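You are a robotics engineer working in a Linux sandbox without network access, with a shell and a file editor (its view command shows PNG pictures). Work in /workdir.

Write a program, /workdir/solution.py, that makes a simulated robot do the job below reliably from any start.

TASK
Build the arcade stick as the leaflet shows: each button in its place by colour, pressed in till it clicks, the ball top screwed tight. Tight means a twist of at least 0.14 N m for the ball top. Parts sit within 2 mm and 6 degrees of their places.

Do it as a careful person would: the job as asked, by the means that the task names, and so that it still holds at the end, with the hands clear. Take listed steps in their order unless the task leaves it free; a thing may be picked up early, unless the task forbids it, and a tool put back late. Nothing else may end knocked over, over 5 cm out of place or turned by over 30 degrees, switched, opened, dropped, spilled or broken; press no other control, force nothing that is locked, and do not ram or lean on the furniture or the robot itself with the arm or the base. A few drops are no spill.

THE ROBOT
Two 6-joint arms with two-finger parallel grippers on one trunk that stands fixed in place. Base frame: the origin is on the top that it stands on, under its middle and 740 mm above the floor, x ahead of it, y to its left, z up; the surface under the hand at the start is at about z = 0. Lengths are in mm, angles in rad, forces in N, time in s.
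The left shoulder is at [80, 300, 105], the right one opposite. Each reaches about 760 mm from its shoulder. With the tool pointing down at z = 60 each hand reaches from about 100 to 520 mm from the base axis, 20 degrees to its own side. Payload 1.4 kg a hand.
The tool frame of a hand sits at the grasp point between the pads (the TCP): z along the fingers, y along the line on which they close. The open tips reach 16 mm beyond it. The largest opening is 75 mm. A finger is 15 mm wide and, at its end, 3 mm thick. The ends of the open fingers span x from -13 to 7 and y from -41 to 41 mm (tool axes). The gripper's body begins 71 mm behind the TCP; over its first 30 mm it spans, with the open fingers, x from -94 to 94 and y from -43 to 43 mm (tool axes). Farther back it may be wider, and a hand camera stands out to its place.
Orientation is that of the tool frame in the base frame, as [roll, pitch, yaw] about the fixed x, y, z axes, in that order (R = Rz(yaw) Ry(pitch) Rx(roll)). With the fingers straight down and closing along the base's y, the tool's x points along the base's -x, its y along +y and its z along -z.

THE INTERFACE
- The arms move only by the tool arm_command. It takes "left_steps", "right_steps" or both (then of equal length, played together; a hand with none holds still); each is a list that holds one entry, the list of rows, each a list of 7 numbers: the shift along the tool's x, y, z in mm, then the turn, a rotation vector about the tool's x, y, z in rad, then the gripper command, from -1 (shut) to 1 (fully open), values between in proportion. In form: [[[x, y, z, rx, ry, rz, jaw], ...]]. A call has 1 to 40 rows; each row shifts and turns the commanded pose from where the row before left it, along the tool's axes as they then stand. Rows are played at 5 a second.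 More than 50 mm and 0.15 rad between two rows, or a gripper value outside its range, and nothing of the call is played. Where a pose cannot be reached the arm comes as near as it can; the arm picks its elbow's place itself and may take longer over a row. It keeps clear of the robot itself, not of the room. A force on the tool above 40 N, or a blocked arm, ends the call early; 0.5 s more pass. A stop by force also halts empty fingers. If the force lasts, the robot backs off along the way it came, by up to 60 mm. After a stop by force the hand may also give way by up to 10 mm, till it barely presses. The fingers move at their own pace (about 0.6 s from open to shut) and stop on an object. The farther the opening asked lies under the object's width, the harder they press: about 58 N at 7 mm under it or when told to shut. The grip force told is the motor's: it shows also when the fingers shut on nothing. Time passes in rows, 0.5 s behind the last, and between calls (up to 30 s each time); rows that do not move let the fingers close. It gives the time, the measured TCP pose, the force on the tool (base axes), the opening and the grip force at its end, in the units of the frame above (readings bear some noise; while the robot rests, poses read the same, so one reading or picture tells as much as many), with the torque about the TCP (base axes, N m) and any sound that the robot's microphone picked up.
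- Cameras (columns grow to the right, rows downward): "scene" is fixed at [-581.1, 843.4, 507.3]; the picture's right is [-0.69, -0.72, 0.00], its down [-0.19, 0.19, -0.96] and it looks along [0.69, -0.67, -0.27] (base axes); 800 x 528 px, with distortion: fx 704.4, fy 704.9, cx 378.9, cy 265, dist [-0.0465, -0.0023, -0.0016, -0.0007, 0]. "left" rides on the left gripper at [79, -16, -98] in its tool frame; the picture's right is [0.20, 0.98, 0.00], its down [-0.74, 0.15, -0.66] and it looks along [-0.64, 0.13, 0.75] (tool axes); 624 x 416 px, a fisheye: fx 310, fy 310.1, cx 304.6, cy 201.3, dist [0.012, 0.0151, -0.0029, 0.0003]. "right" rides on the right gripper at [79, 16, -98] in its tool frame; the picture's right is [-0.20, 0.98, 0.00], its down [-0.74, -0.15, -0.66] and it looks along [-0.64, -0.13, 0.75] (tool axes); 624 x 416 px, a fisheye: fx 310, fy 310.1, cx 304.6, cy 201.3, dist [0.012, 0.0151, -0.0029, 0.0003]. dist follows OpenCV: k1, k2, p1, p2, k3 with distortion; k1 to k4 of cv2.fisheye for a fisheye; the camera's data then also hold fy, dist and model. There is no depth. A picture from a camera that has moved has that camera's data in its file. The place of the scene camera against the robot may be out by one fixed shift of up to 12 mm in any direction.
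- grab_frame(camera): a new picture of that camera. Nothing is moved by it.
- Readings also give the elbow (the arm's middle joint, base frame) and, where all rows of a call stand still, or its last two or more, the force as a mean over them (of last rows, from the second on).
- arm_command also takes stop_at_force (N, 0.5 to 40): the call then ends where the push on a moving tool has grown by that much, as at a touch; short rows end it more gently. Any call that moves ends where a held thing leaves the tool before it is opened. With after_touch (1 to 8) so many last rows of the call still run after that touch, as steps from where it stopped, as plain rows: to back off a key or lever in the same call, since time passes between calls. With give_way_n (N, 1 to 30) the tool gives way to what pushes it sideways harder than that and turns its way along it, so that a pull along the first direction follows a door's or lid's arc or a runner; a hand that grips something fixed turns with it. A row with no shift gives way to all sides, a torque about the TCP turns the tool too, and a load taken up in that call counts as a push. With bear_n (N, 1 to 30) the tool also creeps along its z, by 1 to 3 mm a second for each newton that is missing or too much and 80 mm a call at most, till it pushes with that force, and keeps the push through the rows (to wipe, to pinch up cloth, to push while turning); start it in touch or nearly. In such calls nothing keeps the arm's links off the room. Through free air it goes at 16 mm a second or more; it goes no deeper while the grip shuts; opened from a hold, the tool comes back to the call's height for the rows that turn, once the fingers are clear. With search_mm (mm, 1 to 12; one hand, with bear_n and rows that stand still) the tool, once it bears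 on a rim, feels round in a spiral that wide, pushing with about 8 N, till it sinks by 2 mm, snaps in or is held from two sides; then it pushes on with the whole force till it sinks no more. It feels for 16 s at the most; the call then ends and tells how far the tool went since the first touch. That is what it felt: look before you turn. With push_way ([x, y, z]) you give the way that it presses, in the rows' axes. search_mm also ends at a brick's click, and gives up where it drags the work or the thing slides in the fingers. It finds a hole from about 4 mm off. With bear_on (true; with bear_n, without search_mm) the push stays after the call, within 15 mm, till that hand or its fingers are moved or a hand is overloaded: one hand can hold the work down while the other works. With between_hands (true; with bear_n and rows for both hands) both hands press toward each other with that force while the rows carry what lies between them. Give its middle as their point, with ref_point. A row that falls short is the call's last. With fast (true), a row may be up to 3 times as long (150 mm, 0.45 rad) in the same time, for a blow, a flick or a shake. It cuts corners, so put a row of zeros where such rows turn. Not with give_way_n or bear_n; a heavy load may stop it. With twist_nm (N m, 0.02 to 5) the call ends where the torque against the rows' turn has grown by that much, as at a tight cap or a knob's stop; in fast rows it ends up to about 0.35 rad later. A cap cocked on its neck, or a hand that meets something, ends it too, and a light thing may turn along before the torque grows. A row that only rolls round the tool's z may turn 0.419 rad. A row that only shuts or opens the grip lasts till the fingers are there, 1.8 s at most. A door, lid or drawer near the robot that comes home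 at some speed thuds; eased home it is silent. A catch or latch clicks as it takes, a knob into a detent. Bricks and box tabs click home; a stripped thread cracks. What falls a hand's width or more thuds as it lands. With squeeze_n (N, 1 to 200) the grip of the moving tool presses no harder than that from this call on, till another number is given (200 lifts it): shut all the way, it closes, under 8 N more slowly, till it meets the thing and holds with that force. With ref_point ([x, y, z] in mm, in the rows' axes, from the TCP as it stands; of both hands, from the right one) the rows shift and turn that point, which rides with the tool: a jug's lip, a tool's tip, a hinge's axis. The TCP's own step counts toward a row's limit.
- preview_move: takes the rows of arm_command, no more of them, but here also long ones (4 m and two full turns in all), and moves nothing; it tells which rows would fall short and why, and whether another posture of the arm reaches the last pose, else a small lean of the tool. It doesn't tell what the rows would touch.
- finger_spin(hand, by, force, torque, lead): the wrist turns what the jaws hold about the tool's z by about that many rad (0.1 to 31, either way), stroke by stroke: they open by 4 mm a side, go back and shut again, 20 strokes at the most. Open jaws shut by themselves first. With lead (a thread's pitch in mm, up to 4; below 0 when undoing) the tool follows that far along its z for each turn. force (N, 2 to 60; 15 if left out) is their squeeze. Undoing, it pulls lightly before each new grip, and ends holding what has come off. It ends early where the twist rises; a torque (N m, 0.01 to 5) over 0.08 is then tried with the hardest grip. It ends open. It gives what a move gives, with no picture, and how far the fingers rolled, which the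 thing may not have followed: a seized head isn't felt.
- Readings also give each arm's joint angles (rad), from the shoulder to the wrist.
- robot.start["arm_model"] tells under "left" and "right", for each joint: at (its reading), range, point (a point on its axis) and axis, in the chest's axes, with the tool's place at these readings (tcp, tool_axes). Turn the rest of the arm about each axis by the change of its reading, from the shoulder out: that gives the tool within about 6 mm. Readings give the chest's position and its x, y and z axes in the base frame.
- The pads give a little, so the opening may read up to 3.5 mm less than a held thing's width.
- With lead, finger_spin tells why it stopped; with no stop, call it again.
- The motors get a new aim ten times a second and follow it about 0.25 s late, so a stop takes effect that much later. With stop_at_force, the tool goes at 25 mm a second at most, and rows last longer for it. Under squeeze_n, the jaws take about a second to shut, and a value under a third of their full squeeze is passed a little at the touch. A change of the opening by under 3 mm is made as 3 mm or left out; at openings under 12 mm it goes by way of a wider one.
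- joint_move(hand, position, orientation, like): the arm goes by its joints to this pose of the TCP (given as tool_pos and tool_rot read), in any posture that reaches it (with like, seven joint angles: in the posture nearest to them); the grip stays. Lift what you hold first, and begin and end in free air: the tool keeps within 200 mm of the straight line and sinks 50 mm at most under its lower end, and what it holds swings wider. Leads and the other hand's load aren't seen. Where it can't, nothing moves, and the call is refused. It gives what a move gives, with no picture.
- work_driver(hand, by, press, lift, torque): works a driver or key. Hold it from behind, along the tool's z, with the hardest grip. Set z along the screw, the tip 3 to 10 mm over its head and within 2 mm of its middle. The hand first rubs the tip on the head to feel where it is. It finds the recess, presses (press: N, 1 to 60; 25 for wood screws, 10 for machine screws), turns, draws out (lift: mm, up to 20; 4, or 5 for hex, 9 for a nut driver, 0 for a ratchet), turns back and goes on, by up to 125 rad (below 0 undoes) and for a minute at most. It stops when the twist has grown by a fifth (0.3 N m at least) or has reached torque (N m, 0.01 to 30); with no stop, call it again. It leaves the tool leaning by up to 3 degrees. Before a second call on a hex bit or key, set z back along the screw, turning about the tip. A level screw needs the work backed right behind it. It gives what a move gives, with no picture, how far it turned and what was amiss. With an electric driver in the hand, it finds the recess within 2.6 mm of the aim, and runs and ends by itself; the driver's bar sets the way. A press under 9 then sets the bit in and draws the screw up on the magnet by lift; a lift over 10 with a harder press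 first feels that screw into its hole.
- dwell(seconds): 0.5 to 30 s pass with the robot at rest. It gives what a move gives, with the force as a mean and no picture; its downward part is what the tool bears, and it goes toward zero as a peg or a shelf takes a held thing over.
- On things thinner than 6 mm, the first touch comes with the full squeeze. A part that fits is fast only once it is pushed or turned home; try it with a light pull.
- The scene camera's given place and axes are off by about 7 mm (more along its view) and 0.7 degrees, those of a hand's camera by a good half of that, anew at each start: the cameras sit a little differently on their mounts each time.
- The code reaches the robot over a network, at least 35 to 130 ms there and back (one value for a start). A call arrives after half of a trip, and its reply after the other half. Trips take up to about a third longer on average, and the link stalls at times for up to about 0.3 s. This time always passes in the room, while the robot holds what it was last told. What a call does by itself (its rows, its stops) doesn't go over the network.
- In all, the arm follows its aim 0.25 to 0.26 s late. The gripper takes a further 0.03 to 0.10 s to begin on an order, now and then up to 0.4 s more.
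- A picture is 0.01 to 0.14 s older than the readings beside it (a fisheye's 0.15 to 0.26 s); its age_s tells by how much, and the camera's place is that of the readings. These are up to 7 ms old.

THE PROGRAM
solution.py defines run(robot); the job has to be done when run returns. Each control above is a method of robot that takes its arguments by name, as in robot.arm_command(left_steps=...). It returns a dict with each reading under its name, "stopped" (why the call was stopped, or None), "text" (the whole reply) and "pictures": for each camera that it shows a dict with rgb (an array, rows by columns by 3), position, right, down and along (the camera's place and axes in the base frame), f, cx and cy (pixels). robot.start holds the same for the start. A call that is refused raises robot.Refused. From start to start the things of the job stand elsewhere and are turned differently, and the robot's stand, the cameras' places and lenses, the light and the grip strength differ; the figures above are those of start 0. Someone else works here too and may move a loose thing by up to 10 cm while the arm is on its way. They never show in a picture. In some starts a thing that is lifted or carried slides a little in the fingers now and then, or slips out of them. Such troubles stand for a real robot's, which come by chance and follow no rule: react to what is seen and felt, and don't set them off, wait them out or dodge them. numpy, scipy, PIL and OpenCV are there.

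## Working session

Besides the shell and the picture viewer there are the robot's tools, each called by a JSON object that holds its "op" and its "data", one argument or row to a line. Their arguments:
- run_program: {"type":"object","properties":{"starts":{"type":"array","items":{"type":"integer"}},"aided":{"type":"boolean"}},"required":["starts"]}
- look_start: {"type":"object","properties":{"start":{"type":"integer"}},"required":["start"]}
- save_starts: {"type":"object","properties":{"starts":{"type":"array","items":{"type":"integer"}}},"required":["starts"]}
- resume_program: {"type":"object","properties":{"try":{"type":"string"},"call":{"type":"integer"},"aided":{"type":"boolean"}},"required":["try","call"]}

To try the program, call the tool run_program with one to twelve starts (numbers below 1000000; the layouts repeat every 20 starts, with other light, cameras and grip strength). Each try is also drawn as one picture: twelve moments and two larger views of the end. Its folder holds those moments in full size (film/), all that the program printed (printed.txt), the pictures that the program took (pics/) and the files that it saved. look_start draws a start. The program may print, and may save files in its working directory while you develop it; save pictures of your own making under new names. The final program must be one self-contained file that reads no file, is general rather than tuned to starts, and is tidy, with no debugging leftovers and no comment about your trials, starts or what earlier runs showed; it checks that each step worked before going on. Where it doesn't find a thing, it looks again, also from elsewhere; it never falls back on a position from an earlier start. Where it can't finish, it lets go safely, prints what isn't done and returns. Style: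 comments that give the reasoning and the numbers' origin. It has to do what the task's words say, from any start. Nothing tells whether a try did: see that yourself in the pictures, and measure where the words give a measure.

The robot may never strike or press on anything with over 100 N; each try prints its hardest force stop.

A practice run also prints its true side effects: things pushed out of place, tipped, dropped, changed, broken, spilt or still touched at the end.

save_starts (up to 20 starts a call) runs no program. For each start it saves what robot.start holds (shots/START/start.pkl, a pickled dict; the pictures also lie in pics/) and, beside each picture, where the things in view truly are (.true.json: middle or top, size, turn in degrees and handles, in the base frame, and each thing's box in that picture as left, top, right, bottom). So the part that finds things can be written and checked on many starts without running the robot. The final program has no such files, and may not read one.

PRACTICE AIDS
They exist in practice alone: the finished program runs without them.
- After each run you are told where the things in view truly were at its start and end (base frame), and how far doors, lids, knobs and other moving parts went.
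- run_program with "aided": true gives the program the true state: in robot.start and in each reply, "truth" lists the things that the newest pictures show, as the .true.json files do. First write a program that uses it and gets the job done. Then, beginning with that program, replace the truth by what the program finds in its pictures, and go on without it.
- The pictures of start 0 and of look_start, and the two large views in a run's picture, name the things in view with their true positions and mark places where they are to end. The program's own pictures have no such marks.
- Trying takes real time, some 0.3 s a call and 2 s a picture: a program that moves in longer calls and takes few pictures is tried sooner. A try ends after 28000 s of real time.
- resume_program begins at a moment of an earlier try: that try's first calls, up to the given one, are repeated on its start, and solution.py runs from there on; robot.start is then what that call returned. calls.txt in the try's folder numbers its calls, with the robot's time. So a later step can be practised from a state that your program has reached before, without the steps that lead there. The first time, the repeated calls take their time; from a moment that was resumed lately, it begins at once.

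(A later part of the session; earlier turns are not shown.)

{"op": "run_program", "data": {
  "starts": [48204,73105,120906,255507,391108,470009,583310,699911,712314,845610,901116,987608]
}}

```text
start 48204: the program ran to its end; ended at 865 s after 524 calls; force stops 0; side effects: none; picture: runs/030_start48204/film.png
truly, at the start (base frame, mm): shaft sleeve middle [416.0, 415.0, 13.0], turned -123.0 degrees; dust washer middle [195.0, 306.0, 12.0], turned -90.0 degrees; teal button middle [437.0, 256.0, 20.0], turned 62.0 degrees; yellow button middle [321.0, -302.0, 16.0], turned 136.0 degrees; red button middle [248.0, 321.0, 20.0], turned -4.0 degrees; purple button middle [255.0, -104.0, 20.0], turned -90.0 degrees; red button middle [385.0, -104.0, 20.0], turned -90.0 degrees; purple button middle [432.0, 330.0, 20.0], turned 153.0 degrees; yellow button middle [185.0, -145.0, 20.0], turned 50.0 degrees; teal button middle [315.0, 276.0, 20.0], turned -90.0 degrees; small white button middle [332.0, 324.0, 20.0], turned 178.0 degrees; small white button middle [414.0, -291.0, 16.0], turned -141.0 degrees; ball top middle [320.0, -104.0, 21.0], turned -90.0 degrees; arcade stick case middle [300.0, 86.0, 48.0], turned -90.0 degrees; arcade stick leaflet middle [581.0, 117.0, 133.0], turned -91.0 degrees; arcade kit mat middle [300.0, 86.0, 7.0], turned -90.0 degrees
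truly, at the end (base frame, mm): shaft sleeve middle [297.0, 174.0, 69.0], turned -173.0 degrees; dust washer middle [297.0, 175.0, 57.0], turned -165.0 degrees; teal button middle [269.0, -21.0, 48.0], turned 2.0 degrees; yellow button middle [276.0, 16.0, 48.0], turned -164.0 degrees; red button middle [263.0, 90.0, 48.0], turned -79.0 degrees; purple button middle [276.0, 53.0, 48.0], turned -60.0 degrees; red button middle [317.0, 16.0, 48.0], turned -135.0 degrees; purple button middle [310.0, -21.0, 48.0], turned 79.0 degrees; yellow button middle [317.0, 53.0, 48.0], turned 80.0 degrees; teal button middle [304.0, 90.0, 48.0], turned -135.0 degrees; small white button middle [366.0, 70.0, 48.0], turned 88.0 degrees; small white button middle [366.0, 108.0, 48.0], turned -81.0 degrees; ball top middle [296.0, 174.0, 99.0], turned -45.0 degrees; microfibre cloth middle [285.0, 562.0, 15.0], its own corners [[369.0, 530.0, 9.0], [307.0, 585.0, 1.0], [165.0, 610.0, 1.0], [307.0, 459.0, 1.0]], 26% lying open; arcade stick case middle [300.0, 86.0, 48.0], turned -90.0 degrees; arcade kit mat middle [300.0, 86.0, 7.0], turned -90.0 degrees
The arcade stick is built.

start 73105: the program ran to its end; ended at 846 s after 523 calls; force stops 0; side effects: none; picture: runs/030_start73105/film.png
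truly, at the start (base frame, mm): shaft sleeve middle [232.0, 248.0, 17.0], turned 60.0 degrees; dust washer middle [245.0, 306.0, 12.0], turned -90.0 degrees; teal button middle [430.0, 276.0, 20.0], turned -90.0 degrees; yellow button middle [401.0, -232.0, 20.0], turned 174.0 degrees; red button middle [335.0, 354.0, 20.0], turned -63.0 degrees; purple button middle [305.0, -104.0, 20.0], turned -90.0 degrees; red button middle [435.0, -104.0, 20.0], turned -90.0 degrees; purple button middle [483.0, 367.0, 20.0], turned 64.0 degrees; yellow button middle [277.0, -201.0, 20.0], turned 87.0 degrees; teal button middle [350.0, 287.0, 20.0], turned -30.0 degrees; small white button middle [405.0, 387.0, 20.0], turned -95.0 degrees; small white button middle [523.0, -219.0, 16.0], turned 6.0 degrees; ball top middle [370.0, -104.0, 21.0], turned -90.0 degrees; arcade stick case middle [350.0, 86.0, 48.0], turned -90.0 degrees; arcade stick leaflet middle [624.0, 179.0, 133.0], turned -89.0 degrees; arcade kit mat middle [350.0, 86.0, 7.0], turned -90.0 degrees
truly, at the end (base frame, mm): shaft sleeve middle [346.0, 174.0, 69.0], turned -26.0 degrees; dust washer middle [347.0, 175.0, 57.0], turned -121.0 degrees; teal button middle [354.0, 90.0, 48.0], turned -120.0 degrees; yellow button middle [367.0, 53.0, 48.0], turned -156.0 degrees; red button middle [367.0, 16.0, 48.0], turned -123.0 degrees; purple button middle [326.0, 53.0, 48.0], turned -75.0 degrees; red button middle [313.0, 90.0, 48.0], turned -45.0 degrees; purple button middle [360.0, -21.0, 48.0], turned -13.0 degrees; yellow button middle [326.0, 16.0, 48.0], turned 103.0 degrees; teal button middle [319.0, -21.0, 48.0], turned -75.0 degrees; small white button middle [416.0, 108.0, 48.0], turned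 -139.0 degrees; small white button middle [416.0, 70.0, 48.0], turned 50.0 degrees; ball top middle [346.0, 174.0, 99.0], turned -75.0 degrees; microfibre cloth middle [335.0, 562.0, 15.0], its own corners [[419.0, 530.0, 9.0], [357.0, 585.0, 1.0], [215.0, 610.0, 1.0], [357.0, 459.0, 1.0]], 26% lying open; arcade stick case middle [350.0, 86.0, 48.0], turned -90.0 degrees; arcade stick leaflet middle [624.0, 179.0, 133.0], turned -89.0 degrees
The arcade stick is built.

start 120906: the program ran to its end; ended at 866 s after 527 calls; force stops 0; side effects: none; picture: runs/030_start120906/film.png
truly, at the start (base frame, mm): shaft sleeve middle [201.0, 356.0, 13.0], turned 73.0 degrees; dust washer middle [245.0, 306.0, 12.0], turned -90.0 degrees; teal button middle [496.0, 186.0, 19.0], turned -150.0 degrees; yellow button middle [392.0, -219.0, 20.0], turned 171.0 degrees; red button middle [305.0, 341.0, 20.0], turned -90.0 degrees; purple button middle [305.0, -104.0, 20.0], turned -90.0 degrees; red button middle [435.0, -104.0, 20.0], turned -90.0 degrees; purple button middle [435.0, 341.0, 20.0], turned -90.0 degrees; yellow button middle [283.0, -216.0, 20.0], turned 78.0 degrees; teal button middle [365.0, 276.0, 20.0], turned -90.0 degrees; small white button middle [370.0, 341.0, 20.0], turned -90.0 degrees; small white button middle [557.0, -193.0, 16.0], turned 12.0 degrees; ball top middle [370.0, -104.0, 21.0], turned -90.0 degrees; arcade stick case middle [350.0, 86.0, 48.0], turned -90.0 degrees; arcade kit mat middle [350.0, 86.0, 7.0], turned -90.0 degrees; microfibre cloth middle [335.0, 562.0, 15.0], its own corners [[419.0, 530.0, 9.0], [357.0, 585.0, 1.0], [215.0, 610.0, 1.0], [357.0, 459.0, 1.0]], 26% lying open
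truly, at the end (base frame, mm): shaft sleeve middle [346.0, 174.0, 69.0], turned -23.0 degrees; dust washer middle [346.0, 174.0, 57.0], turned -120.0 degrees; teal button middle [319.0, -21.0, 48.0], turned 150.0 degrees; yellow button middle [367.0, 53.0, 48.0], turned -159.0 degrees; red button middle [367.0, 16.0, 48.0], turned -150.0 degrees; purple button middle [360.0, -21.0, 48.0], turned -75.0 degrees; red button middle [313.0, 90.0, 48.0], turned -104.0 degrees; purple button middle [326.0, 53.0, 48.0], turned -135.0 degrees; yellow button middle [326.0, 16.0, 48.0], turned 108.0 degrees; teal button middle [354.0, 90.0, 48.0], turned -105.0 degrees; small white button middle [416.0, 70.0, 48.0], turned -143.0 degrees; small white button middle [416.0, 108.0, 48.0], turned 43.0 degrees; ball top middle [346.0, 174.0, 99.0], turned -45.0 degrees; microfibre cloth middle [335.0, 562.0, 15.0], its own corners [[419.0, 530.0, 9.0], [357.0, 585.0, 1.0], [215.0, 610.0, 1.0], [357.0, 459.0, 1.0]], 26% lying open; arcade stick case middle [350.0, 86.0, 48.0], turned -90.0 degrees; arcade kit mat middle [350.0, 86.0, 7.0], turned -90.0 degrees
The arcade stick is built.

start 255507: the program ran to its end; ended at 899 s after 527 calls; force stops 0; side effects: none; picture: runs/030_start255507/film.png
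truly, at the start (base frame, mm): shaft sleeve middle [484.0, 289.0, 17.0], turned 137.0 degrees; dust washer middle [245.0, 206.0, 12.0], turned -90.0 degrees; teal button middle [430.0, 176.0, 20.0], turned -90.0 degrees; yellow button middle [382.0, -289.0, 20.0], turned -76.0 degrees; red button middle [259.0, 274.0, 20.0], turned 136.0 degrees; purple button middle [305.0, -204.0, 20.0], turned -90.0 degrees; red button middle [474.0, -215.0, 20.0], turned -12.0 degrees; purple button middle [435.0, 241.0, 20.0], turned -90.0 degrees; yellow button middle [268.0, -345.0, 18.0], turned 109.0 degrees; teal button middle [365.0, 176.0, 20.0], turned -90.0 degrees; small white button middle [370.0, 241.0, 20.0], turned -90.0 degrees; small white button middle [472.0, -288.0, 20.0], turned 15.0 degrees; ball top middle [370.0, -204.0, 21.0], turned -90.0 degrees; microfibre cloth middle [335.0, 462.0, 15.0], its own corners [[419.0, 430.0, 9.0], [357.0, 485.0, 1.0], [215.0, 510.0, 1.0], [357.0, 359.0, 1.0]], 26% lying open; arcade stick case middle [350.0, -14.0, 48.0], turned -90.0 degrees; arcade kit mat middle [350.0, -14.0, 7.0], turned -90.0 degrees
truly, at the end (base frame, mm): shaft sleeve middle [347.0, 74.0, 69.0], turned 83.0 degrees; dust washer middle [347.0, 74.0, 57.0], turned -97.0 degrees; teal button middle [319.0, -121.0, 48.0], turned -135.0 degrees; yellow button middle [367.0, -47.0, 48.0], turned -31.0 degrees; red button middle [313.0, -10.0, 48.0], turned 91.0 degrees; purple button middle [360.0, -121.0, 48.0], turned -135.0 degrees; red button middle [367.0, -84.0, 48.0], turned -11.0 degrees; purple button middle [326.0, -47.0, 48.0], turned -120.0 degrees; yellow button middle [326.0, -84.0, 48.0], turned -145.0 degrees; teal button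 middle [354.0, -10.0, 48.0], turned -120.0 degrees; small white button middle [416.0, -30.0, 48.0], turned -120.0 degrees; small white button middle [416.0, 8.0, 48.0], turned 50.0 degrees; ball top middle [346.0, 74.0, 99.0], turned -134.0 degrees; microfibre cloth middle [335.0, 462.0, 15.0], its own corners [[419.0, 430.0, 9.0], [357.0, 485.0, 1.0], [215.0, 510.0, 1.0], [357.0, 359.0, 1.0]], 26% lying open; arcade stick case middle [350.0, -14.0, 48.0], turned -90.0 degrees
The arcade stick is built.

start 391108: the program ran to its end; ended at 840 s after 516 calls; force stops 0; side effects: none; picture: runs/030_start391108/film.png
truly, at the start (base frame, mm): shaft sleeve middle [194.0, 220.0, 6.0], turned -93.0 degrees; dust washer middle [245.0, 306.0, 12.0], turned -90.0 degrees; teal button middle [430.0, 276.0, 20.0], turned -90.0 degrees; yellow button middle [370.0, -169.0, 20.0], turned -90.0 degrees; red button middle [264.0, 359.0, 20.0], turned 115.0 degrees; purple button middle [204.0, -59.0, 19.0], turned -87.0 degrees; red button middle [435.0, -104.0, 20.0], turned -90.0 degrees; purple button middle [427.0, 384.0, 20.0], turned 84.0 degrees; yellow button middle [282.0, -214.0, 20.0], turned -45.0 degrees; teal button middle [365.0, 276.0, 20.0], turned -90.0 degrees; small white button middle [370.0, 341.0, 20.0], turned -90.0 degrees; small white button middle [435.0, -169.0, 20.0], turned -90.0 degrees; ball top middle [332.0, -110.0, 21.0], turned 149.0 degrees; arcade stick case middle [350.0, 86.0, 48.0], turned -90.0 degrees; arcade kit mat middle [350.0, 86.0, 7.0], turned -90.0 degrees; arcade stick leaflet middle [612.0, 108.0, 133.0], turned -89.0 degrees
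truly, at the end (base frame, mm): shaft sleeve middle [346.0, 175.0, 69.0], turned 14.0 degrees; dust washer middle [346.0, 175.0, 57.0], turned -90.0 degrees; teal button middle [319.0, -21.0, 48.0], turned -120.0 degrees; yellow button middle [326.0, 16.0, 48.0], turned -60.0 degrees; red button middle [313.0, 90.0, 48.0], turned 55.0 degrees; purple button middle [360.0, -21.0, 48.0], turned -57.0 degrees; red button middle [367.0, 16.0, 48.0], turned -60.0 degrees; purple button middle [326.0, 53.0, 48.0], turned 24.0 degrees; yellow button middle [367.0, 53.0, 48.0], turned -15.0 degrees; teal button middle [354.0, 90.0, 48.0], turned -105.0 degrees; small white button middle [416.0, 108.0, 48.0], turned -119.0 degrees; small white button middle [416.0, 70.0, 48.0], turned -60.0 degrees; ball top middle [347.0, 174.0, 99.0], turned 119.0 degrees; microfibre cloth middle [335.0, 562.0, 15.0], its own corners [[419.0, 530.0, 9.0], [357.0, 585.0, 1.0], [215.0, 610.0, 1.0], [357.0, 459.0, 1.0]], 26% lying open; arcade stick case middle [350.0, 86.0, 48.0], turned -90.0 degrees; arcade kit mat middle [350.0, 86.0, 7.0], turned -90.0 degrees
The arcade stick is built.

start 470009: the program ran to its end; ended at 896 s after 526 calls; force stops 0; side effects: none; picture: runs/030_start470009/film.png
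truly, at the start (base frame, mm): shaft sleeve middle [390.0, 291.0, 17.0], turned 90.0 degrees; dust washer middle [245.0, 206.0, 12.0], turned -90.0 degrees; teal button middle [430.0, 176.0, 20.0], turned -90.0 degrees; yellow button middle [405.0, -343.0, 18.0], turned 119.0 degrees; red button middle [313.0, 261.0, 20.0], turned 172.0 degrees; purple button middle [305.0, -204.0, 20.0], turned -90.0 degrees; red button middle [435.0, -204.0, 20.0], turned -90.0 degrees; purple button middle [500.0, 231.0, 18.0], turned -137.0 degrees; yellow button middle [314.0, -379.0, 16.0], turned 162.0 degrees; teal button middle [365.0, 176.0, 20.0], turned -90.0 degrees; small white button middle [370.0, 241.0, 20.0], turned -90.0 degrees; small white button middle [432.0, -286.0, 20.0], turned 127.0 degrees; ball top middle [370.0, -204.0, 21.0], turned -90.0 degrees; microfibre cloth middle [335.0, 462.0, 15.0], its own corners [[419.0, 430.0, 9.0], [357.0, 485.0, 1.0], [215.0, 510.0, 1.0], [357.0, 359.0, 1.0]], 26% lying open; arcade stick case middle [350.0, -14.0, 48.0], turned -90.0 degrees; arcade kit mat middle [350.0, -14.0, 7.0], turned -90.0 degrees
truly, at the end (base frame, mm): shaft sleeve middle [347.0, 74.0, 69.0], turned 36.0 degrees; dust washer middle [347.0, 74.0, 57.0], turned -106.0 degrees; teal button middle [355.0, -10.0, 48.0], turned -60.0 degrees; yellow button middle [368.0, -47.0, 48.0], turned -137.0 degrees; red button middle [367.0, -84.0, 48.0], turned 142.0 degrees; purple button middle [360.0, -121.0, 48.0], turned -135.0 degrees; red button middle [314.0, -10.0, 48.0], turned -60.0 degrees; purple button middle [327.0, -47.0, 48.0], turned 162.0 degrees; yellow button middle [326.0, -84.0, 48.0], turned -138.0 degrees; teal button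 middle [319.0, -121.0, 48.0], turned -75.0 degrees; small white button middle [417.0, 8.0, 48.0], turned -120.0 degrees; small white button middle [417.0, -30.0, 48.0], turned 172.0 degrees; ball top middle [347.0, 74.0, 99.0], turned -120.0 degrees; microfibre cloth middle [335.0, 462.0, 15.0], its own corners [[419.0, 430.0, 9.0], [357.0, 485.0, 1.0], [215.0, 510.0, 1.0], [357.0, 359.0, 1.0]], 26% lying open; arcade stick case middle [351.0, -14.0, 48.0], turned -90.0 degrees; arcade kit mat middle [350.0, -14.0, 7.0], turned -90.0 degrees
The arcade stick is built.

start 583310: the program ran to its end; ended at 974 s after 567 calls; force stops 0; side effects: none; picture: runs/030_start583310/film.png
truly, at the start (base frame, mm): shaft sleeve middle [196.0, 152.0, 6.0], turned 86.0 degrees; dust washer middle [245.0, 206.0, 12.0], turned -90.0 degrees; teal button middle [465.0, 166.0, 20.0], turned 50.0 degrees; yellow button middle [373.0, -312.0, 20.0], turned -143.0 degrees; red button middle [283.0, 290.0, 20.0], turned 87.0 degrees; purple button middle [305.0, -204.0, 20.0], turned -90.0 degrees; red button middle [496.0, -233.0, 19.0], turned 144.0 degrees; purple button middle [504.0, 247.0, 18.0], turned -21.0 degrees; yellow button middle [241.0, -320.0, 20.0], turned -107.0 degrees; teal button middle [385.0, 175.0, 20.0], turned 84.0 degrees; small white button middle [385.0, 266.0, 20.0], turned 168.0 degrees; small white button middle [456.0, -364.0, 13.0], turned -85.0 degrees; ball top middle [370.0, -204.0, 21.0], turned -90.0 degrees; microfibre cloth middle [335.0, 462.0, 15.0], its own corners [[419.0, 430.0, 9.0], [357.0, 485.0, 1.0], [215.0, 510.0, 1.0], [357.0, 359.0, 1.0]], 26% lying open; arcade stick case middle [350.0, -14.0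, 48.0], turned -90.0 degrees; arcade kit mat middle [350.0, -14.0, 7.0], turned -90.0 degrees
truly, at the end (base frame, mm): shaft sleeve middle [347.0, 74.0, 69.0], turned 104.0 degrees; dust washer middle [347.0, 75.0, 57.0], turned -77.0 degrees; teal button middle [354.0, -10.0, 48.0], turned 35.0 degrees; yellow button middle [367.0, -47.0, 48.0], turned -98.0 degrees; red button middle [313.0, -10.0, 48.0], turned 43.0 degrees; purple button middle [326.0, -47.0, 48.0], turned -119.0 degrees; red button middle [367.0, -84.0, 48.0], turned 176.0 degrees; purple button middle [360.0, -121.0, 48.0], turned -94.0 degrees; yellow button middle [326.0, -84.0, 48.0], turned -47.0 degrees; teal button middle [319.0, -121.0, 48.0], turned 39.0 degrees; small white button middle [416.0, 8.0, 48.0], turned 124.0 degrees; small white button middle [416.0, -30.0, 48.0], turned 90.0 degrees; ball top middle [346.0, 74.0, 99.0], turned -60.0 degrees; microfibre cloth middle [335.0, 462.0, 15.0], its own corners [[419.0, 430.0, 9.0], [357.0, 485.0, 1.0], [215.0, 510.0, 1.0], [357.0, 359.0, 1.0]], 26% lying open; arcade stick case middle [350.0, -14.0, 48.0], turned -90.0 degrees
white button: the right arm stopped: stopped in row 5 (right hand): the held thing left the tool; the commanded pose is now the measured one; trying again
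The arcade stick is built.

start 699911: the program ran to its end; ended at 886 s after 558 calls; force stops 0; side effects: none; picture: runs/030_start699911/film.png
truly, at the start (base frame, mm): shaft sleeve middle [232.0, 206.0, 17.0], turned 40.0 degrees; dust washer middle [245.0, 256.0, 12.0], turned -90.0 degrees; teal button middle [459.0, 223.0, 20.0], turned -84.0 degrees; yellow button middle [426.0, -318.0, 16.0], turned 25.0 degrees; red button middle [257.0, 308.0, 20.0], turned -8.0 degrees; purple button middle [305.0, -154.0, 20.0], turned -90.0 degrees; red button middle [471.0, -164.0, 20.0], turned -162.0 degrees; purple button middle [441.0, 309.0, 20.0], turned 13.0 degrees; yellow button middle [258.0, -248.0, 20.0], turned 70.0 degrees; teal button middle [365.0, 226.0, 20.0], turned -90.0 degrees; small white button middle [370.0, 291.0, 20.0], turned -90.0 degrees; small white button middle [454.0, -259.0, 20.0], turned -60.0 degrees; ball top middle [414.0, -163.0, 21.0], turned 129.0 degrees; microfibre cloth middle [335.0, 512.0, 15.0], its own corners [[419.0, 480.0, 9.0], [357.0, 535.0, 1.0], [215.0, 560.0, 1.0], [357.0, 409.0, 1.0]], 26% lying open; arcade stick case middle [350.0, 36.0, 48.0], turned -90.0 degrees; arcade kit mat middle [350.0, 36.0, 7.0], turned -90.0 degrees
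truly, at the end (base frame, mm): shaft sleeve middle [347.0, 124.0, 69.0], turned 52.0 degrees; dust washer middle [347.0, 124.0, 57.0], turned -99.0 degrees; teal button middle [319.0, -71.0, 48.0], turned -143.0 degrees; yellow button middle [367.0, 3.0, 48.0], turned 70.0 degrees; red button middle [313.0, 40.0, 48.0], turned -83.0 degrees; purple button middle [326.0, 3.0, 48.0], turned -120.0 degrees; red button middle [367.0, -34.0, 48.0], turned -102.0 degrees; purple button middle [360.0, -71.0, 48.0], turned -92.0 degrees; yellow button middle [326.0, -34.0, 48.0], turned 100.0 degrees; teal button middle [354.0, 40.0, 48.0], turned -120.0 degrees; small white button middle [416.0, 58.0, 48.0], turned -120.0 degrees; small white button middle [416.0, 20.0, 48.0], turned -15.0 degrees; ball top middle [346.0, 124.0, 99.0], turned 173.0 degrees; microfibre cloth middle [335.0, 512.0, 15.0], its own corners [[419.0, 480.0, 9.0], [357.0, 535.0, 1.0], [215.0, 560.0, 1.0], [357.0, 409.0, 1.0]], 26% lying open; arcade stick case middle [350.0, 36.0, 48.0], turned -90.0 degrees; arcade kit mat middle [350.0, 36.0, 7.0], turned -90.0 degrees
The arcade stick is built.

start 712314: the program ran to its end; ended at 958 s after 658 calls; force stops 0; side effects: none; picture: runs/030_start712314/film.png
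truly, at the start (base frame, mm): shaft sleeve middle [144.0, 235.0, 6.0], turned 85.0 degrees; dust washer middle [195.0, 206.0, 12.0], turned -90.0 degrees; teal button middle [446.0, 197.0, 19.0], turned -97.0 degrees; yellow button middle [313.0, -285.0, 20.0], turned 43.0 degrees; red button middle [272.0, 251.0, 20.0], turned 56.0 degrees; purple button middle [257.0, -221.0, 20.0], turned 71.0 degrees; red button middle [430.0, -157.0, 20.0], turned -121.0 degrees; purple button middle [434.0, 288.0, 20.0], turned 162.0 degrees; yellow button middle [222.0, -311.0, 20.0], turned -64.0 degrees; teal button middle [325.0, 205.0, 20.0], turned 5.0 degrees; small white button middle [347.0, 304.0, 20.0], turned -153.0 degrees; small white button middle [431.0, -314.0, 20.0], turned 47.0 degrees; ball top middle [320.0, -204.0, 21.0], turned -90.0 degrees; microfibre cloth middle [285.0, 462.0, 15.0], its own corners [[369.0, 430.0, 9.0], [307.0, 485.0, 1.0], [165.0, 510.0, 1.0], [307.0, 359.0, 1.0]], 26% lying open; arcade stick case middle [300.0, -14.0, 48.0], turned -90.0 degrees; arcade kit mat middle [300.0, -14.0, 7.0], turned -90.0 degrees
truly, at the end (base frame, mm): shaft sleeve middle [101.0, 265.0, 6.0], turned -135.0 degrees; dust washer middle [195.0, 206.0, 12.0], turned -90.0 degrees; teal button middle [269.0, -121.0, 48.0], turned -156.0 degrees; yellow button middle [317.0, -47.0, 48.0], turned 88.0 degrees; red button middle [317.0, -84.0, 48.0], turned 11.0 degrees; purple button middle [310.0, -121.0, 48.0], turned 87.0 degrees; red button middle [263.0, -10.0, 48.0], turned -30.0 degrees; purple button middle [276.0, -47.0, 48.0], turned 101.0 degrees; yellow button middle [276.0, -84.0, 48.0], turned 26.0 degrees; teal button middle [304.0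, -10.0, 48.0], turned -40.0 degrees; small white button middle [366.0, 8.0, 48.0], turned 161.0 degrees; small white button middle [366.0, -30.0, 48.0], turned 91.0 degrees; ball top middle [320.0, -204.0, 21.0], turned -90.0 degrees; microfibre cloth middle [285.0, 462.0, 15.0], its own corners [[369.0, 430.0, 9.0], [307.0, 485.0, 1.0], [165.0, 510.0, 1.0], [307.0, 359.0, 1.0]], 26% lying open; arcade stick case middle [300.0, -14.0, 48.0], turned -90.0 degrees; arcade kit mat middle [300.0, -14.0, 7.0], turned -90.0 degrees
shaft sleeve: none is to be seen where a hand can take it; trying again
shaft sleeve: none is to be seen where a hand can take it; trying again
shaft sleeve: none is to be seen where a hand can take it; trying again
Stopped: none is to be seen where a hand can take it. Not done: shaft sleeve, dust washer, ball top.

start 845610: the program ran to its end; ended at 925 s after 545 calls; force stops 0; side effects: none; picture: runs/030_start845610/film.png
truly, at the start (base frame, mm): shaft sleeve middle [196.0, 152.0, 6.0], turned 86.0 degrees; dust washer middle [245.0, 206.0, 12.0], turned -90.0 degrees; teal button middle [465.0, 166.0, 20.0], turned 50.0 degrees; yellow button middle [373.0, -312.0, 20.0], turned -143.0 degrees; red button middle [283.0, 290.0, 20.0], turned 87.0 degrees; purple button middle [305.0, -204.0, 20.0], turned -90.0 degrees; red button middle [496.0, -233.0, 19.0], turned 144.0 degrees; purple button middle [504.0, 247.0, 18.0], turned -21.0 degrees; yellow button middle [241.0, -320.0, 20.0], turned -107.0 degrees; teal button middle [385.0, 175.0, 20.0], turned 84.0 degrees; small white button middle [385.0, 266.0, 20.0], turned 168.0 degrees; small white button middle [456.0, -364.0, 13.0], turned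 -85.0 degrees; ball top middle [370.0, -204.0, 21.0], turned -90.0 degrees; microfibre cloth middle [335.0, 462.0, 15.0], its own corners [[419.0, 430.0, 9.0], [357.0, 485.0, 1.0], [215.0, 510.0, 1.0], [357.0, 359.0, 1.0]], 26% lying open; arcade stick case middle [350.0, -14.0, 48.0], turned -90.0 degrees; arcade kit mat middle [350.0, -14.0, 7.0], turned -90.0 degrees
truly, at the end (base frame, mm): shaft sleeve middle [347.0, 74.0, 69.0], turned 118.0 degrees; dust washer middle [347.0, 74.0, 57.0], turned -92.0 degrees; teal button middle [319.0, -121.0, 48.0], turned 20.0 degrees; yellow button middle [367.0, -47.0, 48.0], turned -98.0 degrees; red button middle [313.0, -10.0, 48.0], turned 45.0 degrees; purple button middle [326.0, -47.0, 48.0], turned -119.0 degrees; red button middle [367.0, -84.0, 48.0], turned 175.0 degrees; purple button middle [360.0, -121.0, 48.0], turned -95.0 degrees; yellow button middle [326.0, -84.0, 48.0], turned -46.0 degrees; teal button middle [354.0, -10.0, 48.0], turned 54.0 degrees; small white button middle [416.0, 8.0, 48.0], turned 124.0 degrees; small white button middle [416.0, -30.0, 48.0], turned 120.0 degrees; ball top middle [346.0, 74.0, 99.0], turned -60.0 degrees; microfibre cloth middle [335.0, 462.0, 15.0], its own corners [[419.0, 430.0, 9.0], [357.0, 485.0, 1.0], [215.0, 510.0, 1.0], [357.0, 359.0, 1.0]], 26% lying open; arcade stick case middle [350.0, -14.0, 48.0], turned -90.0 degrees
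The arcade stick is built.

start 901116: the program ran to its end; ended at 853 s after 525 calls; force stops 0; side effects: none; picture: runs/030_start901116/film.png
truly, at the start (base frame, mm): shaft sleeve middle [163.0, -56.0, 17.0], turned -159.0 degrees; dust washer middle [195.0, 256.0, 12.0], turned -90.0 degrees; teal button middle [380.0, 226.0, 20.0], turned -90.0 degrees; yellow button middle [322.0, -264.0, 20.0], turned 34.0 degrees; red button middle [255.0, 291.0, 20.0], turned -90.0 degrees; purple button middle [266.0, -165.0, 20.0], turned -72.0 degrees; red button middle [404.0, -163.0, 20.0], turned -163.0 degrees; purple button middle [382.0, 320.0, 20.0], turned 98.0 degrees; yellow button middle [188.0, -201.0, 20.0], turned -122.0 degrees; teal button middle [315.0, 226.0, 20.0], turned -90.0 degrees; small white button middle [329.0, 319.0, 20.0], turned 22.0 degrees; small white button middle [480.0, -317.0, 16.0], turned -165.0 degrees; ball top middle [320.0, -154.0, 21.0], turned -90.0 degrees; microfibre cloth middle [285.0, 512.0, 15.0], its own corners [[369.0, 480.0, 9.0], [307.0, 535.0, 1.0], [165.0, 560.0, 1.0], [307.0, 409.0, 1.0]], 26% lying open; arcade stick case middle [300.0, 36.0, 48.0], turned -90.0 degrees; arcade kit mat middle [300.0, 36.0, 7.0], turned -90.0 degrees
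truly, at the end (base frame, mm): shaft sleeve middle [297.0, 124.0, 69.0], turned -104.0 degrees; dust washer middle [297.0, 124.0, 57.0], turned -142.0 degrees; teal button middle [269.0, -71.0, 48.0], turned -135.0 degrees; yellow button middle [317.0, 3.0, 48.0], turned 65.0 degrees; red button middle [317.0, -34.0, 48.0], turned -44.0 degrees; purple button middle [276.0, 3.0, 48.0], turned -42.0 degrees; red button middle [263.0, 40.0, 48.0], turned -133.0 degrees; purple button middle [310.0, -71.0, 48.0], turned 38.0 degrees; yellow button middle [276.0, -34.0, 48.0], turned -76.0 degrees; teal button middle [304.0, 40.0, 48.0], turned -120.0 degrees; small white button middle [366.0, 58.0, 48.0], turned -23.0 degrees; small white button middle [366.0, 20.0, 48.0], turned -120.0 degrees; ball top middle [296.0, 124.0, 99.0], turned -45.0 degrees; microfibre cloth middle [285.0, 512.0, 15.0], its own corners [[369.0, 480.0, 9.0], [307.0, 535.0, 1.0], [165.0, 560.0, 1.0], [307.0, 409.0, 1.0]], 26% lying open; arcade stick case middle [300.0, 36.0, 48.0], turned -90.0 degrees; arcade kit mat middle [300.0, 36.0, 7.0], turned -90.0 degrees
The arcade stick is built.

start 987608: the program ran to its end; ended at 965 s after 593 calls; force stops 0; side effects: none; picture: runs/030_start987608/film.png
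truly, at the start (base frame, mm): shaft sleeve middle [194.0, 220.0, 6.0], turned -93.0 degrees; dust washer middle [245.0, 306.0, 12.0], turned -90.0 degrees; teal button middle [430.0, 276.0, 20.0], turned -90.0 degrees; yellow button middle [370.0, -169.0, 20.0], turned -90.0 degrees; red button middle [264.0, 359.0, 20.0], turned 115.0 degrees; purple button middle [204.0, -59.0, 19.0], turned -87.0 degrees; red button middle [435.0, -104.0, 20.0], turned -90.0 degrees; purple button middle [427.0, 384.0, 20.0], turned 84.0 degrees; yellow button middle [282.0, -214.0, 20.0], turned -45.0 degrees; teal button middle [365.0, 276.0, 20.0], turned -90.0 degrees; small white button middle [370.0, 341.0, 20.0], turned -90.0 degrees; small white button middle [435.0, -169.0, 20.0], turned -90.0 degrees; ball top middle [332.0, -110.0, 21.0], turned 149.0 degrees; arcade stick case middle [350.0, 86.0, 48.0], turned -90.0 degrees; arcade kit mat middle [350.0, 86.0, 7.0], turned -90.0 degrees; arcade stick leaflet middle [612.0, 108.0, 133.0], turned -89.0 degrees
truly, at the end (base frame, mm): shaft sleeve middle [346.0, 174.0, 69.0], turned -173.0 degrees; dust washer middle [347.0, 173.0, 57.0], turned -136.0 degrees; teal button middle [319.0, -21.0, 48.0], turned -120.0 degrees; yellow button middle [326.0, 16.0, 48.0], turned -60.0 degrees; red button middle [367.0, 16.0, 48.0], turned 40.0 degrees; purple button middle [360.0, -21.0, 48.0], turned -56.0 degrees; red button middle [313.0, 90.0, 48.0], turned -45.0 degrees; purple button middle [326.0, 53.0, 48.0], turned 23.0 degrees; yellow button middle [367.0, 53.0, 48.0], turned -15.0 degrees; teal button middle [354.0, 90.0, 48.0], turned -104.0 degrees; small white button middle [416.0, 108.0, 48.0], turned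 -120.0 degrees; small white button middle [416.0, 70.0, 48.0], turned -60.0 degrees; ball top middle [346.0, 174.0, 99.0], turned 134.0 degrees; microfibre cloth middle [335.0, 562.0, 15.0], its own corners [[419.0, 530.0, 9.0], [357.0, 585.0, 1.0], [215.0, 610.0, 1.0], [357.0, 459.0, 1.0]], 26% lying open; arcade stick case middle [350.0, 86.0, 48.0], turned -90.0 degrees; arcade kit mat middle [351.0, 86.0, 7.0], turned -90.0 degrees
shaft sleeve: it is not seen in its place; trying again
The arcade stick is built.
```

```bash
cd /workdir; ls runs | tail -30; ls runs/030_start712314; cat runs/030_start712314/printed.txt | tail -30; wc -l runs/030_start712314/calls.txt; cat w/up.py
```

```text
029_start314
029_start315
029_start316
029_start317
029_start318
029_start319
029_start320
029_start321
029_start322
029_start323
030_start120906
030_start255507
030_start391108
030_start470009
030_start48204
030_start583310
030_start699911
030_start712314
030_start73105
030_start845610
030_start901116
030_start987608
m0
m1
m10
m11
m14
m3
m4
m6
calls.txt
film
film.png
pics
printed.txt
solution.py
shaft sleeve: none is to be seen where a hand can take it; trying again
shaft sleeve: none is to be seen where a hand can take it; trying again
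shaft sleeve: none is to be seen where a hand can take it; trying again
Stopped: none is to be seen where a hand can take it. Not done: shaft sleeve, dust washer, ball top.
658 runs/030_start712314/calls.txt
"""up.py RUN FROMCALL TOCALL [scale] : the program's own pictures of an unaided try"""
import sys,glob,cv2,numpy as np,json
run,a,b=sys.argv[1],int(sys.argv[2]),int(sys.argv[3]); s=float(sys.argv[4]) if len(sys.argv)>4 else .5
calls=[l.split() for l in open(f'/workdir/runs/{run}/calls.txt') if 'grab_frame' in l]
fs=sorted([f for f in glob.glob(f'/workdir/runs/{run}/pics/*.png') if 'scene' not in f],key=lambda f:int(f.split('/')[-1].split('_')[0]))
fs=fs[len(fs)-len(calls):]; ims=[]
for c,f in zip(calls,fs):
    if a<=int(c[0])<=b:
        im=cv2.resize(cv2.imread(f),None,fx=s,fy=s,interpolation=cv2.INTER_AREA); cv2.putText(im,f'{c[0]} {c[1]}s',(3,14),0,.5,(0,0,255),2); ims.append(im)
n=int(1300/(624*s))
while len(ims)%n: ims.append(0*ims[0])
cv2.imwrite('o.png',np.vstack([np.hstack(ims[i:i+n]) for i in range(0,len(ims),n)]))
```

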